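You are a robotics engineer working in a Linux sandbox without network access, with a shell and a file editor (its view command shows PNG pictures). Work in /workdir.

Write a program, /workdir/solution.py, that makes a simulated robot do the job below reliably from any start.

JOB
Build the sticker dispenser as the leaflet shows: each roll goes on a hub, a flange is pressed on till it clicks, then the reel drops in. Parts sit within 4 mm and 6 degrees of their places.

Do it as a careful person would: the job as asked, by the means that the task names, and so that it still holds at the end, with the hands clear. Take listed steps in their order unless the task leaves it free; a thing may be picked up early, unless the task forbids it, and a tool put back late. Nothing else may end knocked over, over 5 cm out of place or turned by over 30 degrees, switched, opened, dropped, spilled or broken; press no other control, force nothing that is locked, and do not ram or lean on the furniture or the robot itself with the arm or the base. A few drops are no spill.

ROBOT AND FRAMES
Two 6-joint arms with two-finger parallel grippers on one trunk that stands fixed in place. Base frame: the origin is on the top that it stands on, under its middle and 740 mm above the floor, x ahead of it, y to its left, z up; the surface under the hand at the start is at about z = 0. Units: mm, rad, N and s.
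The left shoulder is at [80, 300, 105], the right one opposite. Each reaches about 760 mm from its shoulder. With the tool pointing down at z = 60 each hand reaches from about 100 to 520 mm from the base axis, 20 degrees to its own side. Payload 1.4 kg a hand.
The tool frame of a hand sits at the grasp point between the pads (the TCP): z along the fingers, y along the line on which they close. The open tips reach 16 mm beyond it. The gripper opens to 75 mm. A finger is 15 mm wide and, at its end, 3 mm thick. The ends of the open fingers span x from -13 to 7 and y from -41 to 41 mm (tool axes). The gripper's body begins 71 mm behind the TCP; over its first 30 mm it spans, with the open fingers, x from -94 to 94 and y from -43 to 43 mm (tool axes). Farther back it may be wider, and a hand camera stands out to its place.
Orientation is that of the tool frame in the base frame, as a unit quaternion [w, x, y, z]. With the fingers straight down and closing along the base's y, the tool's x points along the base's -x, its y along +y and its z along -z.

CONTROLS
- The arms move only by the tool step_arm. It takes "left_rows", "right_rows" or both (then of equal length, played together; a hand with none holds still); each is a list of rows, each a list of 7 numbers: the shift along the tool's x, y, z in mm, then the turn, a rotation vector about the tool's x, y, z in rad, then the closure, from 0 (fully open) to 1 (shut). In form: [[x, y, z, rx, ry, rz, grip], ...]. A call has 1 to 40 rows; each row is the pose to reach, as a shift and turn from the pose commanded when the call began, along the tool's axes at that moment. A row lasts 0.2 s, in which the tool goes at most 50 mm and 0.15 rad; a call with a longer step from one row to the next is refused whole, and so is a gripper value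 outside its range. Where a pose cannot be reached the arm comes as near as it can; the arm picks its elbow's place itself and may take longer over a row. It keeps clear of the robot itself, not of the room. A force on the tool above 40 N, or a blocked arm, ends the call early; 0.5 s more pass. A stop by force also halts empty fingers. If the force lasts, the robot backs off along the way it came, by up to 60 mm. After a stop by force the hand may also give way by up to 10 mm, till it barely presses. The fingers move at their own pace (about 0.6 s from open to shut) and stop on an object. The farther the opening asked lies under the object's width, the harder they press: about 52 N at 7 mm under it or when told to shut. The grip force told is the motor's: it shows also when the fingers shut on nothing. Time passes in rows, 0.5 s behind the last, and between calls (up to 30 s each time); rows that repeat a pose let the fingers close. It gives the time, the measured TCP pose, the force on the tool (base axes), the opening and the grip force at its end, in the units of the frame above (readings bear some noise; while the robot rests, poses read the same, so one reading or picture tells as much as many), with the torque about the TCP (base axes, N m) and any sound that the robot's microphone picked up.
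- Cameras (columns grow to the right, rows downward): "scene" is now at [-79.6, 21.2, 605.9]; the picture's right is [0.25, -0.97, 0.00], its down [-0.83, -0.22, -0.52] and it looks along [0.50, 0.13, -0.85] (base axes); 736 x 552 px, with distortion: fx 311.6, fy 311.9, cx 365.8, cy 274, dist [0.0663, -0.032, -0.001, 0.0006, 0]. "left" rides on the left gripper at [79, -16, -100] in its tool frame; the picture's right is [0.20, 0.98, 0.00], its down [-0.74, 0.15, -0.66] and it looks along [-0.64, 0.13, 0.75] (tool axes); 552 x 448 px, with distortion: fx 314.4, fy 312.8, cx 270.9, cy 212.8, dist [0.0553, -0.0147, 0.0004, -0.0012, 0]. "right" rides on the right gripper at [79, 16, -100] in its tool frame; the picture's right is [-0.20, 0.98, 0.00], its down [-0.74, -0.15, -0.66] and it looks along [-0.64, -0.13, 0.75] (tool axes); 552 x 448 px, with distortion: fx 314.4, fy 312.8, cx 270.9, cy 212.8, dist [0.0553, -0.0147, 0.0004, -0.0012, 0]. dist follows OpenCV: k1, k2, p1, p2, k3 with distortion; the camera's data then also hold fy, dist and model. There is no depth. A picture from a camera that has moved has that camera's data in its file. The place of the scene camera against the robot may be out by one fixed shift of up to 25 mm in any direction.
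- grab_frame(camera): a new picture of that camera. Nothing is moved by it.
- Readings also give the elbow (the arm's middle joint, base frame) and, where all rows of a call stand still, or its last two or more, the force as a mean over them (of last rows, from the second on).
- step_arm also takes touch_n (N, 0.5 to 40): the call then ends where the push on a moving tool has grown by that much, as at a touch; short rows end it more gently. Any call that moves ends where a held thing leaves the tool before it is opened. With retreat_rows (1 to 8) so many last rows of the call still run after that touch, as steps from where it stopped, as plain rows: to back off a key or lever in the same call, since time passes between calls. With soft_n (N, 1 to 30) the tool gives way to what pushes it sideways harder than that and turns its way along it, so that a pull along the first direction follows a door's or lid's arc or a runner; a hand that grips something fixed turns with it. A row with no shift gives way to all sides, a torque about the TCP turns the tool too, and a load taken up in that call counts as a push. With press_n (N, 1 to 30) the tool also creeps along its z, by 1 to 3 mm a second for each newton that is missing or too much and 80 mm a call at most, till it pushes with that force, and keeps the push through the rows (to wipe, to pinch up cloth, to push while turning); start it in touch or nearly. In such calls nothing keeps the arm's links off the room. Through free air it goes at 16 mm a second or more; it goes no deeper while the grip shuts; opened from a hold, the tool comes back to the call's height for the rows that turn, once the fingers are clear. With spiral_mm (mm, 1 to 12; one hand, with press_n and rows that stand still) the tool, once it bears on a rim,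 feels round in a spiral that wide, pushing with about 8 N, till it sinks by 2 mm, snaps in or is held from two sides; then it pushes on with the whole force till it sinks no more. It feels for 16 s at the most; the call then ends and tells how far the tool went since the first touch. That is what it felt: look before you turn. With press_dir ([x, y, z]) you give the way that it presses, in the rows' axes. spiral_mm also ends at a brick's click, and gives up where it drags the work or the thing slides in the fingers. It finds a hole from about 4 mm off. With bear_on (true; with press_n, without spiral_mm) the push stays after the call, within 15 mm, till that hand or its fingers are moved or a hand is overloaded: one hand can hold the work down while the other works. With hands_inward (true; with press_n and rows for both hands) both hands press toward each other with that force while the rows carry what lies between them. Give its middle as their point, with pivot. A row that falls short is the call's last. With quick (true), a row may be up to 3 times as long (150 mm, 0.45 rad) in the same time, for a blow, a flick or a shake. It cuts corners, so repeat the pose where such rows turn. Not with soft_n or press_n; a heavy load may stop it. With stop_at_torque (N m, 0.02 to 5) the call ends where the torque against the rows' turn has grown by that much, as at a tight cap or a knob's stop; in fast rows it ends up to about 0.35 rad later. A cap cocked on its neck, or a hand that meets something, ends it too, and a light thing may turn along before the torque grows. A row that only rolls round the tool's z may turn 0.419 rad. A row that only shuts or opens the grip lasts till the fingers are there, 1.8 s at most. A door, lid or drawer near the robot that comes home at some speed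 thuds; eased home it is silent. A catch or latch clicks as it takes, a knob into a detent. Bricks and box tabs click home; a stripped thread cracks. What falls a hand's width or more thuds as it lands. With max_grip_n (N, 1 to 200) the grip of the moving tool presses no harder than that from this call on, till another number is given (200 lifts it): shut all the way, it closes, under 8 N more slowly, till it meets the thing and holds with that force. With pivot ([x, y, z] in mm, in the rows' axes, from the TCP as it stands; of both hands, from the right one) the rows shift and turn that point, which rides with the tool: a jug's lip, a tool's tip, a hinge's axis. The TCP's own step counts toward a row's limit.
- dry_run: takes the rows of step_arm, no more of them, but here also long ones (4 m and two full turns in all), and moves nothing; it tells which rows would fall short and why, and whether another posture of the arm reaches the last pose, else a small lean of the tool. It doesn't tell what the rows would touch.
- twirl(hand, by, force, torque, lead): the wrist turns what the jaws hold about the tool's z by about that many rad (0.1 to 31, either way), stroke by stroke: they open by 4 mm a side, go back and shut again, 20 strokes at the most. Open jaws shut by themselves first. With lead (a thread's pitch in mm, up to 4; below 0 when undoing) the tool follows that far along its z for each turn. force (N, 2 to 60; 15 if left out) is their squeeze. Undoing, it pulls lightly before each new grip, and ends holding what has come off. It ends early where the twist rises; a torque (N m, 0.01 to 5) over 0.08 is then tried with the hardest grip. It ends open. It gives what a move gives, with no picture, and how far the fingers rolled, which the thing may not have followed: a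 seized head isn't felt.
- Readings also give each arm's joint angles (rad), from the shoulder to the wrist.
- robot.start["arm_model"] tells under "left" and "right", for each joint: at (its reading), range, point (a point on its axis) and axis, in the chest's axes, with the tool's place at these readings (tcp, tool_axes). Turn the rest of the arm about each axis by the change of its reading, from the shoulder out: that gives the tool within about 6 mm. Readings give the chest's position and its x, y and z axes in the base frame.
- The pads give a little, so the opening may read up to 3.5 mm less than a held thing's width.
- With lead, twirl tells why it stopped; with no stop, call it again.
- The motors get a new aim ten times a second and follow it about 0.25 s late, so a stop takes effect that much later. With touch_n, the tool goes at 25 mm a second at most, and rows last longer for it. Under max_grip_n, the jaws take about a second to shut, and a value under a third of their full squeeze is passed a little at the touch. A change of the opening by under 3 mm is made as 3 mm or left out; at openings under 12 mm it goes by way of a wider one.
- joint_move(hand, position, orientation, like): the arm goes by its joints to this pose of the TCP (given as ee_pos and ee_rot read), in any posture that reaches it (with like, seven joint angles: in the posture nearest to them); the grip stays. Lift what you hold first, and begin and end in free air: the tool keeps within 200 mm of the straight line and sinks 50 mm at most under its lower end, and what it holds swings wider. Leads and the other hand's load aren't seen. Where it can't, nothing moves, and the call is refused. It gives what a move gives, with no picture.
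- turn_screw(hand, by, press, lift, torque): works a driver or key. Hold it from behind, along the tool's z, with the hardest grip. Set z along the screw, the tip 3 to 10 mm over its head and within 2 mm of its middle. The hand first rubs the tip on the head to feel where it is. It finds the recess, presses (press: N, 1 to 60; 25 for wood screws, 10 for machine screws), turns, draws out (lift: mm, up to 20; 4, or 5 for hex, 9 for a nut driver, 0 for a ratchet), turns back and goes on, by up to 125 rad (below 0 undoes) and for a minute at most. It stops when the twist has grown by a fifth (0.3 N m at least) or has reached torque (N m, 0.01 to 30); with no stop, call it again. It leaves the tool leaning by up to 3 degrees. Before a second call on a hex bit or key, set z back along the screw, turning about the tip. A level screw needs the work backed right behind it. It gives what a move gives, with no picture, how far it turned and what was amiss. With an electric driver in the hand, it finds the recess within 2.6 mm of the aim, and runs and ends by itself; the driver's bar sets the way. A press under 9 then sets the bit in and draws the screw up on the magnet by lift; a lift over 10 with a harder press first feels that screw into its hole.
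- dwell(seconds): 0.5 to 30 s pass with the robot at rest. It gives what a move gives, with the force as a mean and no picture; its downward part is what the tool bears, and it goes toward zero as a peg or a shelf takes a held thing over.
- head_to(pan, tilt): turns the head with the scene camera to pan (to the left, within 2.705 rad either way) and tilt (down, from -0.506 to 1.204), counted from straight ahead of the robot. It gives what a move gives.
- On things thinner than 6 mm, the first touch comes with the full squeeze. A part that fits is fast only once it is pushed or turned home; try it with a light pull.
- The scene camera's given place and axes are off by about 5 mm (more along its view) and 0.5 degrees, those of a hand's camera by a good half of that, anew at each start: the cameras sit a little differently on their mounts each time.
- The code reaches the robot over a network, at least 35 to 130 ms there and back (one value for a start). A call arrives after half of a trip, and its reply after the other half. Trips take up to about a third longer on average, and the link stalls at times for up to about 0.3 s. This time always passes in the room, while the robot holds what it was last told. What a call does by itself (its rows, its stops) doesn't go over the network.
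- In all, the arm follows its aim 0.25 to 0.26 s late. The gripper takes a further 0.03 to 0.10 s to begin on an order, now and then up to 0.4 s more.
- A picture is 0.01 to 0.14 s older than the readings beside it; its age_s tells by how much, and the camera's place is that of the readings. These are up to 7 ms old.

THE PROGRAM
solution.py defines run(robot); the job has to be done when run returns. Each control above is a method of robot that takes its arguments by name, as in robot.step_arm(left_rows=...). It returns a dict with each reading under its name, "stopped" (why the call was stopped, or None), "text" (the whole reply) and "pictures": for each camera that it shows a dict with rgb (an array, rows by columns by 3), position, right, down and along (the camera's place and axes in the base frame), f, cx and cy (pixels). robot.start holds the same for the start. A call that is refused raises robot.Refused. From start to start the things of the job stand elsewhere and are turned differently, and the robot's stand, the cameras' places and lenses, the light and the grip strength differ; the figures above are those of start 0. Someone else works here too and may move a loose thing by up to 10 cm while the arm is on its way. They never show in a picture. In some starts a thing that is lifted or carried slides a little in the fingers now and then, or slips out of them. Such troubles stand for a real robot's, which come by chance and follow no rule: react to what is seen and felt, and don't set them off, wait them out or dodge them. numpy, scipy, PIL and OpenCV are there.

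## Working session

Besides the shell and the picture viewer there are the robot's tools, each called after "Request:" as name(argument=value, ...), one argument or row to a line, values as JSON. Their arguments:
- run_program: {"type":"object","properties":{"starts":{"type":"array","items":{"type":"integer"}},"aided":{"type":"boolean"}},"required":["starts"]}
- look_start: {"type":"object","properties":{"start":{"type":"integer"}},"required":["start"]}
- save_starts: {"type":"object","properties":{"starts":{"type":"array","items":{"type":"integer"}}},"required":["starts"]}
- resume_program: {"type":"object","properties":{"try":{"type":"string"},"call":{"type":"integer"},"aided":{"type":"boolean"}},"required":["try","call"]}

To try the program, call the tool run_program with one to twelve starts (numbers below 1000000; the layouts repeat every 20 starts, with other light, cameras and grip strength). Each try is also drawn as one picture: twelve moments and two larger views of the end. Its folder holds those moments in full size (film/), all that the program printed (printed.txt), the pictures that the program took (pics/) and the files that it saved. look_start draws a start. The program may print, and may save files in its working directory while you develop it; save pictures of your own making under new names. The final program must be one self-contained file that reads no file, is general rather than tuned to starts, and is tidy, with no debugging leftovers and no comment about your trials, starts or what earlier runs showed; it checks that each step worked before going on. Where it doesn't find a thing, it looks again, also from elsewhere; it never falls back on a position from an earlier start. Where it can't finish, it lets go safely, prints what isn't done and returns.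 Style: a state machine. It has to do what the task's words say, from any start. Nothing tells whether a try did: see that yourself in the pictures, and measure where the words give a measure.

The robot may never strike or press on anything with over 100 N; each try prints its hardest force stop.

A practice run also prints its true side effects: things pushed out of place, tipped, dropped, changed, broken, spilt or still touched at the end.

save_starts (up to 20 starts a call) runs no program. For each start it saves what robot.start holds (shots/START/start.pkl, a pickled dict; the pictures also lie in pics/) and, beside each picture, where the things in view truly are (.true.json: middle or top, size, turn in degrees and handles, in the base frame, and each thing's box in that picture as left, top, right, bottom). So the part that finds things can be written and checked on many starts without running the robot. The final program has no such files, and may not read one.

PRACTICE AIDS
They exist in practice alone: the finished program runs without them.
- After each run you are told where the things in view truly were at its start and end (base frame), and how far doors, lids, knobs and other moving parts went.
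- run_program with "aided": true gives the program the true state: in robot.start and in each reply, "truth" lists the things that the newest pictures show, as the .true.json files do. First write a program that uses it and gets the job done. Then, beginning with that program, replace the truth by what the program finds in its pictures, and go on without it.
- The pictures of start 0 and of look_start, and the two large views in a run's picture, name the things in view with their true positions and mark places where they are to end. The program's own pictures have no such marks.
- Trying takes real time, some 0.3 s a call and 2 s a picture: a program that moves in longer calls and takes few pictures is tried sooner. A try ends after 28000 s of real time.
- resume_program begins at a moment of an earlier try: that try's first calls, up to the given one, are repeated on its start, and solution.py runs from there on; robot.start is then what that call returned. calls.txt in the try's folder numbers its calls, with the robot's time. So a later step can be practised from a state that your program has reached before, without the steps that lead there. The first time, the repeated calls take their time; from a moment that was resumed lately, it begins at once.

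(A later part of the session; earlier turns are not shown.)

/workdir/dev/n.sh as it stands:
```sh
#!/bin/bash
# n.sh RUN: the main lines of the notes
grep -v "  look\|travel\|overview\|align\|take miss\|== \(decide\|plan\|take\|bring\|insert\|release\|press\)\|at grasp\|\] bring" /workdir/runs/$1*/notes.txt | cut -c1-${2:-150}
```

Request:
run_program(
  starts=[1,2,10,15,18,13],
  aided=true,
)

```text
start 1: the program ran to its end; ended at 575 s after 414 calls; force stops 0; side effects: none; picture: runs/013_start1/film.png
truly, at the start (base frame, mm): dispenser base middle [374.0, 102.0, 52.0], turned 91.0 degrees; side cheek middle [440.0, 330.0, 49.0], turned -180.0 degrees; reel hub middle [389.0, 289.0, 46.0], turned 174.0 degrees; yellow sticker roll middle [406.0, -226.0, 27.0], turned 24.0 degrees; side cheek middle [440.0, -70.0, 49.0], turned 180.0 degrees; reel hub middle [377.0, -88.0, 53.0], turned -8.0 degrees; red sticker roll middle [414.0, 424.0, 30.0], turned -99.0 degrees; peel bar middle [254.0, 130.0, 23.0], turned -90.0 degrees; reel flange middle [269.0, 525.0, 6.0], turned 16.0 degrees; reel flange middle [88.0, -125.0, 6.0], turned 152.0 degrees; yellow t-shirt middle [329.0, -428.0, 32.0], its own corners (two of the hem, then the upper outer ends) [[325.0, -349.0, 1.0], [333.0, -421.0, 1.0], [231.0, -477.0, 1.0], [406.0, -373.0, 1.0]], the middle of its top edge [307.0, -512.0, 5.0], 20% lying open; green work board middle [355.0, 130.0, 12.0], turned -90.0 degrees; sticker dispenser leaflet middle [613.0, 163.0, 133.0], turned -89.0 degrees; duster middle [282.0, 695.0, 20.0], its own corners [[341.0, 718.0, 1.0], [401.0, 663.0, 24.0], [206.0, 648.0, 1.0], [282.0, 795.0, 1.0]], 23% lying open
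truly, at the end (base frame, mm): dispenser base middle [374.0, 102.0, 52.0], turned 91.0 degrees; side cheek middle [373.0, 189.0, 55.0], turned 90.0 degrees; reel hub middle [355.0, 150.0, 74.0], turned 1.0 degrees; yellow sticker roll middle [356.0, 55.0, 73.0], turned 0.0 degrees; side cheek middle [375.0, 15.0, 55.0], turned 91.0 degrees; reel hub middle [356.0, 54.0, 74.0], turned -180.0 degrees; red sticker roll middle [355.0, 150.0, 73.0], turned 1.0 degrees; peel bar middle [404.0, 100.0, 49.0], turned -89.0 degrees; reel flange middle [354.0, 178.0, 74.0], turned -179.0 degrees; reel flange middle [356.0, 26.0, 74.0], turned 0.0 degrees; duster middle [282.0, 695.0, 20.0], its own corners [[341.0, 718.0, 1.0], [401.0, 663.0, 24.0], [206.0, 648.0, 1.0], [282.0, 795.0, 1.0]], 23% lying open; yellow t-shirt middle [329.0, -428.0, 32.0], its own corners (two of the hem, then the upper outer ends) [[325.0, -349.0, 1.0], [333.0, -421.0, 1.0], [231.0, -477.0, 1.0], [406.0, -373.0, 1.0]], the middle of its top edge [307.0, -512.0, 5.0], 20% lying open
Trouble with the bar: the bar has slipped in the fingers.
Not done: the bar and the steps after it.
calls 414 t 575.4 real 599/772

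start 2: the program ran to its end; ended at 580 s after 380 calls; force stops 0; side effects: none; picture: runs/013_start2/film.png
truly, at the start (base frame, mm): dispenser base middle [325.0, -220.0, 52.0], turned -90.0 degrees; side cheek middle [390.0, -20.0, 49.0], turned -180.0 degrees; reel hub middle [334.0, -16.0, 53.0], turned -162.0 degrees; yellow sticker roll middle [360.0, -569.0, 28.0], turned -179.0 degrees; side cheek middle [390.0, -420.0, 49.0], turned -180.0 degrees; reel hub middle [299.0, -324.0, 42.0], turned 1.0 degrees; red sticker roll middle [200.0, -65.0, 30.0], turned -117.0 degrees; peel bar middle [204.0, -220.0, 23.0], turned -90.0 degrees; reel flange middle [244.0, 190.0, 6.0], turned -90.0 degrees; reel flange middle [203.0, -590.0, 6.0], turned -65.0 degrees; green work board middle [305.0, -220.0, 12.0], turned -90.0 degrees; sticker dispenser leaflet middle [558.0, -195.0, 133.0], turned -90.0 degrees; duster middle [232.0, 345.0, 20.0], its own corners [[291.0, 368.0, 1.0], [351.0, 313.0, 24.0], [156.0, 298.0, 1.0], [232.0, 445.0, 1.0]], 23% lying open
truly, at the end (base frame, mm): dispenser base middle [325.0, -220.0, 52.0], turned -90.0 degrees; side cheek middle [325.0, -307.0, 55.0], turned -90.0 degrees; reel hub middle [343.0, -173.0, 74.0], turned -1.0 degrees; yellow sticker roll middle [343.0, -173.0, 73.0], turned 179.0 degrees; side cheek middle [325.0, -133.0, 55.0], turned -90.0 degrees; reel hub middle [343.0, -267.0, 74.0], turned 0.0 degrees; red sticker roll middle [343.0, -268.0, 73.0], turned 1.0 degrees; peel bar middle [296.0, -221.0, 49.0], turned -90.0 degrees; reel flange middle [343.0, -145.0, 74.0], turned 180.0 degrees; reel flange middle [344.0, -295.0, 74.0], turned -180.0 degrees; yellow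 t-shirt middle [279.0, -778.0, 32.0], its own corners (two of the hem, then the upper outer ends) [[275.0, -699.0, 1.0], [283.0, -771.0, 1.0], [181.0, -827.0, 1.0], [356.0, -723.0, 1.0]], the middle of its top edge [257.0, -862.0, 5.0], 20% lying open; duster middle [232.0, 345.0, 20.0], its own corners [[291.0, 368.0, 1.0], [351.0, 313.0, 24.0], [156.0, 298.0, 1.0], [232.0, 445.0, 1.0]], 23% lying open
The dispenser is built.
calls 380 t 580.1 real 612/726

start 10: the program ran to its end; ended at 540 s after 368 calls; force stops 0; side effects: none; picture: runs/013_start10/film.png
truly, at the start (base frame, mm): dispenser base middle [346.0, 24.0, 52.0], turned -173.0 degrees; side cheek middle [390.0, 280.0, 49.0], turned 180.0 degrees; reel hub middle [323.0, 253.0, 53.0], turned -2.0 degrees; yellow sticker roll middle [335.0, -232.0, 30.0], turned 155.0 degrees; side cheek middle [390.0, -120.0, 49.0], turned 180.0 degrees; reel hub middle [285.0, -105.0, 55.0], turned 90.0 degrees; red sticker roll middle [390.0, 412.0, 30.0], turned 76.0 degrees; peel bar middle [204.0, 80.0, 23.0], turned -90.0 degrees; reel flange middle [209.0, 306.0, 15.0], turned -88.0 degrees; reel flange middle [117.0, -133.0, 6.0], turned 87.0 degrees; yellow t-shirt middle [279.0, -478.0, 32.0], its own corners (two of the hem, then the upper outer ends) [[275.0, -399.0, 1.0], [283.0, -471.0, 1.0], [181.0, -527.0, 1.0], [356.0, -423.0, 1.0]], the middle of its top edge [257.0, -562.0, 5.0], 20% lying open; green work board middle [305.0, 80.0, 12.0], turned -90.0 degrees; sticker dispenser leaflet middle [576.0, 92.0, 133.0], turned -90.0 degrees; duster middle [232.0, 645.0, 20.0], its own corners [[291.0, 668.0, 1.0], [351.0, 613.0, 24.0], [156.0, 598.0, 1.0], [232.0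, 745.0, 1.0]], 23% lying open
truly, at the end (base frame, mm): dispenser base middle [346.0, 24.0, 52.0], turned -173.0 degrees; side cheek middle [432.0, 35.0, 55.0], turned -173.0 degrees; reel hub middle [301.0, 0.0, 74.0], turned -83.0 degrees; yellow sticker roll middle [394.0, 12.0, 73.0], turned 98.0 degrees; side cheek middle [260.0, 12.0, 55.0], turned -172.0 degrees; reel hub middle [395.0, 12.0, 74.0], turned -82.0 degrees; red sticker roll middle [302.0, 0.0, 73.0], turned -83.0 degrees; peel bar middle [337.0, 53.0, 54.0], turned 7.0 degrees; reel flange middle [273.0, -3.0, 74.0], turned 97.0 degrees; reel flange middle [422.0, 16.0, 74.0], turned -82.0 degrees; yellow t-shirt middle [279.0, -478.0, 32.0], its own corners (two of the hem, then the upper outer ends) [[275.0, -399.0, 1.0], [283.0, -471.0, 1.0], [181.0, -527.0, 1.0], [356.0, -423.0, 1.0]], the middle of its top edge [257.0, -562.0, 5.0], 20% lying open
The dispenser is built.
calls 368 t 540.0 real 588/700

start 15: the program ran to its end; ended at 493 s after 320 calls; force stops 0; side effects: none; picture: runs/013_start15/film.png
truly, at the start (base frame, mm): dispenser base middle [347.0, 50.0, 52.0], turned 3.0 degrees; side cheek middle [390.0, 280.0, 49.0], turned 180.0 degrees; reel hub middle [330.0, 236.0, 53.0], turned -139.0 degrees; yellow sticker roll middle [361.0, -285.0, 26.0], turned 104.0 degrees; side cheek middle [390.0, -120.0, 49.0], turned 180.0 degrees; reel hub middle [285.0, -105.0, 55.0], turned 90.0 degrees; red sticker roll middle [307.0, 452.0, 21.0], turned 8.0 degrees; peel bar middle [204.0, 80.0, 23.0], turned -90.0 degrees; reel flange middle [244.0, 352.0, 15.0], turned 90.0 degrees; reel flange middle [198.0, -204.0, 15.0], turned 45.0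 degrees; yellow t-shirt middle [279.0, -478.0, 32.0], its own corners (two of the hem, then the upper outer ends) [[275.0, -399.0, 1.0], [283.0, -471.0, 1.0], [181.0, -527.0, 1.0], [356.0, -423.0, 1.0]], the middle of its top edge [257.0, -562.0, 5.0], 20% lying open; green work board middle [305.0, 80.0, 12.0], turned -90.0 degrees; sticker dispenser leaflet middle [576.0, 71.0, 133.0], turned -91.0 degrees; duster middle [232.0, 645.0, 20.0], its own corners [[291.0, 668.0, 1.0], [351.0, 613.0, 24.0], [156.0, 598.0, 1.0], [232.0, 745.0, 1.0]], 23% lying open
truly, at the end (base frame, mm): dispenser base middle [347.0, 50.0, 52.0], turned 3.0 degrees; side cheek middle [260.0, 44.0, 55.0], turned 4.0 degrees; reel hub middle [392.0, 70.0, 74.0], turned -87.0 degrees; yellow sticker roll middle [298.0, 65.0, 73.0], turned -86.0 degrees; side cheek middle [434.0, 55.0, 55.0], turned 3.0 degrees; reel hub middle [298.0, 65.0, 74.0], turned 94.0 degrees; red sticker roll middle [391.0, 70.0, 73.0], turned -87.0 degrees; peel bar middle [348.0, 20.0, 49.0], turned -177.0 degrees; reel flange middle [420.0, 71.0, 74.0], turned 93.0 degrees; reel flange middle [271.0, 63.0, 74.0], turned 94.0 degrees; yellow t-shirt middle [279.0, -478.0, 32.0], its own corners (two of the hem, then the upper outer ends) [[275.0, -399.0, 1.0], [283.0, -471.0, 1.0], [181.0, -527.0, 1.0], [356.0, -423.0, 1.0]], the middle of its top edge [257.0, -562.0, 5.0], 20% lying open
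The dispenser is built.
calls 320 t 493.0 real 518/619

start 18: the program ran to its end; ended at 752 s after 461 calls; force stops 1, the hardest at 40 N; side effects: reel hub on the floor; sticker roll on the floor; reel flange on the floor; duster on the floor; picture: runs/013_start18/film.png
truly, at the start (base frame, mm): dispenser base middle [398.0, 5.0, 52.0], turned -87.0 degrees; side cheek middle [440.0, 230.0, 49.0], turned 180.0 degrees; reel hub middle [385.0, 233.0, 53.0], turned -177.0 degrees; yellow sticker roll middle [468.0, -267.0, 30.0], turned -17.0 degrees; side cheek middle [440.0, -170.0, 49.0], turned 180.0 degrees; reel hub middle [376.0, -184.0, 53.0], turned 53.0 degrees; red sticker roll middle [462.0, 417.0, 21.0], turned 94.0 degrees; peel bar middle [254.0, 30.0, 23.0], turned -90.0 degrees; reel flange middle [234.0, 252.0, 15.0], turned 14.0 degrees; reel flange middle [194.0, -225.0, 11.0], turned 47.0 degrees; yellow t-shirt middle [329.0, -528.0, 32.0], its own corners (two of the hem, then the upper outer ends) [[325.0, -449.0, 1.0], [333.0, -521.0, 1.0], [231.0, -577.0, 1.0], [406.0, -473.0, 1.0]], the middle of its top edge [307.0, -612.0, 5.0], 20% lying open; green work board middle [355.0, 30.0, 12.0], turned -90.0 degrees; duster middle [282.0, 595.0, 20.0], its own corners [[341.0, 618.0, 1.0], [401.0, 563.0, 24.0], [206.0, 548.0, 1.0], [282.0, 695.0, 1.0]], 23% lying open; sticker dispenser leaflet middle [628.0, 19.0, 133.0], turned -89.0 degrees
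truly, at the end (base frame, mm): dispenser base middle [398.0, 5.0, 52.0], turned -87.0 degrees; side cheek middle [393.0, 92.0, 55.0], turned -87.0 degrees; reel hub middle [413.0, 53.0, 74.0], turned 3.0 degrees; yellow sticker roll middle [413.0, 52.0, 73.0], turned -177.0 degrees; side cheek middle [402.0, -82.0, 55.0], turned -87.0 degrees; reel hub middle [-58.0, 1716.0, -712.0], turned 141.0 degrees; red sticker roll middle [-58.0, 1715.0, -713.0], turned 148.0 degrees; peel bar middle [254.0, 30.0, 23.0], turned -90.0 degrees; reel flange middle [411.0, 81.0, 74.0], turned -177.0 degrees; reel flange middle [-73.0, 1692.0, -712.0], turned -29.0 degrees; yellow t-shirt middle [329.0, -528.0, 32.0], its own corners (two of the hem, then the upper outer ends) [[325.0, -449.0, 1.0], [333.0, -521.0, 1.0], [231.0, -577.0, 1.0], [406.0, -473.0, 1.0]], the middle of its top edge [307.0, -612.0, 5.0], 20% lying open
Trouble with the flange on the yellow roll: the flange was not gripped.
Trouble with the red reel: the right arm was stopped: stopped in row 17 (right hand): the force on the tool passed its limit at 40 N (the readings are from after the stop); the commanded pose is now the measured one.
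Trouble with the red reel: the hub has slipped in the fingers.
Not done: the hub for the red roll and the steps after it.
calls 461 t 751.9 real 655/770

start 13: the program ran to its end; ended at 804 s after 462 calls; force stops 8, the hardest at 42 N; side effects: none; picture: runs/013_start13/film.png
truly, at the start (base frame, mm): dispenser base middle [375.0, -270.0, 52.0], turned -90.0 degrees; side cheek middle [440.0, -70.0, 49.0], turned 180.0 degrees; reel hub middle [380.0, -58.0, 53.0], turned -98.0 degrees; yellow sticker roll middle [427.0, -625.0, 27.0], turned -156.0 degrees; side cheek middle [440.0, -470.0, 49.0], turned 180.0 degrees; reel hub middle [380.0, -434.0, 53.0], turned -38.0 degrees; red sticker roll middle [438.0, 121.0, 21.0], turned 7.0 degrees; peel bar middle [254.0, -270.0, 23.0], turned -90.0 degrees; reel flange middle [277.0, 60.0, 15.0], turned 84.0 degrees; reel flange middle [255.0, -454.0, 15.0], turned -73.0 degrees; duster middle [282.0, 295.0, 20.0], its own corners [[341.0, 318.0, 1.0], [401.0, 263.0, 24.0], [206.0, 248.0, 1.0], [282.0, 395.0, 1.0]], 23% lying open; yellow t-shirt middle [329.0, -828.0, 32.0], its own corners (two of the hem, then the upper outer ends) [[325.0, -749.0, 1.0], [333.0, -821.0, 1.0], [231.0, -877.0, 1.0], [406.0, -773.0, 1.0]], the middle of its top edge [307.0, -912.0, 5.0], 20% lying open; green work board middle [355.0, -270.0, 12.0], turned -90.0 degrees
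truly, at the end (base frame, mm): dispenser base middle [376.0, -270.0, 52.0], turned -90.0 degrees; side cheek middle [376.0, -357.0, 55.0], turned -90.0 degrees; reel hub middle [393.0, -218.0, 88.0], turned -12.0 degrees; yellow sticker roll middle [393.0, -219.0, 86.0], turned -4.0 degrees; side cheek middle [375.0, -181.0, 55.0], turned -90.0 degrees; peel bar middle [255.0, -270.0, 23.0], turned -90.0 degrees; reel flange middle [393.0, -192.0, 98.0], turned 147.0 degrees; reel flange middle [98.0, -477.0, 28.0], turned -139.0 degrees; duster middle [282.0, 295.0, 20.0], its own corners [[341.0, 318.0, 1.0], [401.0, 263.0, 24.0], [206.0, 248.0, 1.0], [282.0, 395.0, 1.0]], 23% lying open; yellow t-shirt middle [329.0, -828.0, 32.0], its own corners (two of the hem, then the upper outer ends) [[325.0, -749.0, 1.0], [333.0, -821.0, 1.0], [231.0, -877.0, 1.0], [406.0, -773.0, 1.0]], the middle of its top edge [307.0, -912.0, 5.0], 20% lying open
Trouble with the hub for the red roll: row 1 steps farther than a row can; nothing moved.
Trouble with the hub for the red roll: the right arm was stopped: stopped in row 9 (right hand): the force on the tool passed its limit at 40 N (the readings are from after the stop); the commanded pose is now the measured one.
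Trouble with the hub for the red roll: the flange has slipped in the fingers.
Trouble with the hub for the red roll: the right arm was stopped: stopped in row 5 (right hand): the force on the tool passed its limit at 40 N (the readings are from after the stop); the commanded pose is now the measured one.
Trouble with the hub for the red roll: no way is found.
Not done: the hub for the red roll and the steps after it.
calls 462 t 803.6 real 996/1116
```

```bash
cd /workdir; ls runs | grep 013; dev/n.sh 013_start18 170 | grep -v "\] press\|\] gap"
```

```text
013_start1
013_start10
013_start13
013_start15
013_start18
013_start2
[0 0s] == survey base? cheek? cheek? bar? yellow? red? hub? hub? flange? flange? (0/0)
[17 43s] PLAN cheek 1 | cheek [459.7 223.8  48.5] left lean -12 cost 5.66 to [413.1  85.7  15. ] base
[37 79s] entered 0 8.11 of 14.0 [ 0.4 -1.3  0.3]
[38 80s] seated -0.18 [-2.1  0.6  0.2]
[41 84s] left cheek True (0.6, 1.1) true [-87.1  -0.4  45.5] err [-0.4  0.  -0.3]
[42 84s] PLAN cheek 2 | cheek [ 458.5 -176.6   48.5] right lean -42 cost 9.89 to [421.  -88.3  15.1] base
[65 121s] entered 0 8.21 of 14.0 [ 0.6 -0.2 -0.5]
[66 123s] seated 0.23 [5.2 0.  4.3]
[69 127s] left cheek False (0.2, 0.1) true [87.1 -0.6 45.5] err [ 0.2 -0.4 -0. ]
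[73 138s] workplaces [44.  29.4 26.6 46.4]
[73 138s] PLAN the hub for the yellow roll | hub [404.4 226.9  52.9] left lean -12 cost 3.85 to [354.4 209.   11. ] board
[92 168s] entered 0 10.0 of 10 [ 0.8 -0.6  6.2]
[97 173s] entered 1 10.11 of 10 [ 0.2 -0.6  6.6]
[104 180s] entered 2 0.34 of 10 [-5.7  1.5 -0.8]
[105 181s] seated 0.38 [ 0.9 -0.3  2.8]
[108 185s] left hub True (0.9, 0.1) true [-213.1  -52.9   45.5] err [ 0.2  1.1 -1.3]
[109 185s] PLAN the yellow roll | yellow [ 487.  -274.2   29.6] right lean -48 cost 8.11 to [353.6 209.1  33.4] hub
[134 224s] entered 0 57.06 of 66.0 [ 1.6  2.4 -0.1]
[135 229s] seated 0.93 [0.8 1.5 0.8]
[138 233s] left yellow True (1.0, 0.6) true [-213.   -51.9   44.5] err [-0.9  1.9 -1.1]
[143 246s] PLAN the flange on the yellow roll | flange [253.4 246.2  15. ] left lean -12 cost 7.59 to [354.1 208.8  77.5] hub
[146 252s] REPLY step_arm None left hand out of reach, approached as far as the arm can: row 2 (row 2: the arm would meet the robot's body; short by 5.0 mm and 0.0 rad)
[147 253s] REPLY step_arm None left hand out of reach, approached as far as the arm can: row 1 (row 1: the arm would meet the robot's body; short by 7.0 mm and 0.0 rad)
[148 254s] REPLY step_arm None left hand out of reach, approached as far as the arm can: row 1 (row 1: the arm would meet the robot's body; short by 8.0 mm and 0.017 rad)
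[149 255s] REPLY step_arm None left hand out of reach, approached as far as the arm can: row 1 (row 1: the arm would meet the robot's body; short by 7.0 mm and 0.017 rad)
[150 256s] TROUBLE the flange was not gripped
[150 256s] == recover (221/283)
[160 271s] PLAN the flange on the yellow roll | flange [253.4 246.2  15. ] left lean -6 cost 7.69 to [354.  208.6  77.4] hub
[176 293s] entered 0 16.17 of 22.0 [0.8 0.3 1. ]
[177 295s] seated 0.77 [ 1.1 -0.1  2.7]
[180 299s] REPLY step_arm None heard: snap
[184 305s] left flange True (0.7, 0.1) true [-212.1  -53.    73.5] err [ 0.3  1.  -1.2]
[185 305s] PLAN the yellow reel | hub [353.4 208.4  55.5] left lean 54 cost 7.02 to [434.8   2.3  73.4] base
[210 347s] entered 0 14.07 of 24 [ 3.8 -1.  -1.6]
[211 349s] seated -1.37 [1.2 0.3 1.7]
[214 353s] left hub True (2.2, 1.4) true [-47.1  17.5  64.5] err [ 1.4  0.3 -1.4]
[215 353s] workplaces [27.  33.2]
[215 353s] PLAN the hub for the red roll | hub [ 395.  -190.4   53.1] right lean -12 cost 3.86 to [ 353.6 -161.    11. ] board
[234 382s] entered 0 10.14 of 10 [2.9 0.5 8.9]
[239 388s] entered 1 2.49 of 10 [3.8 2.1 1.5]
[240 389s] seated -0.78 [ 0.7 -0.5  2.8]
[243 393s] left hub True (1.0, 0.4) true [156.5 -71.3  45.5] err [-0.6  0.4 -0.9]
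[244 393s] PLAN the red roll | red [483.2 412.3  20.3] left lean -36 cost 6.56 to [ 352.6 -161.1   33.5] hub
[260 422s] entered 0 57.47 of 66.0 [ 1.  -1.3 -0.2]
[261 428s] seated 1.53 [ 0.3 -0.2 -0.2]
[264 431s] left red True (2.2, 0.3) true [155.4 -72.2  44.5] err [-0.1  0.7 -0.9]
[269 443s] PLAN the flange on the red roll | flange [ 212.3 -230.4   11.4] right lean -12 cost 6.83 to [ 353.2 -160.7   77. ] hub
[289 469s] entered 0 15.63 of 22.0 [0.4 1.6 1.2]
[290 471s] seated 2.05 [2.1 2.  5.3]
[293 476s] REPLY step_arm None heard: snap
[297 482s] left flange True (1.1, 0.6) true [155.5 -71.2  73.5] err [-0.9  0.3 -0.9]
[298 482s] PLAN the red reel | hub [ 354.3 -160.4   54.4] right lean 54 cost 7.11 to [435.2  -3.1  73.6] base
[308 503s] REPLY step_arm stopped in row 17 (right hand): the force on the tool passed its limit at 40 N (the readings are from after the stop); the commanded pose is now
[308 503s] TROUBLE the right arm was stopped: stopped in row 17 (right hand): the force on the tool passed its limit at 40 N (the readings are from after the stop); the c
[308 503s] == recover (485/578)
[309 505s] REPLY dwell None heard: thud
[310 505s] == set_aside (493/586)
[311 509s] TROUBLE the hub has slipped in the fingers
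[311 509s] == recover (496/590)
[317 519s] == search hub? (502/596)
[364 591s] workplaces []
[364 591s] == search hub? (552/653)
[412 668s] workplaces []
[412 668s] == search hub? (601/709)
[460 746s] workplaces []
[460 746s] == search hub? (653/767)
[461 752s] END real 655/770
```

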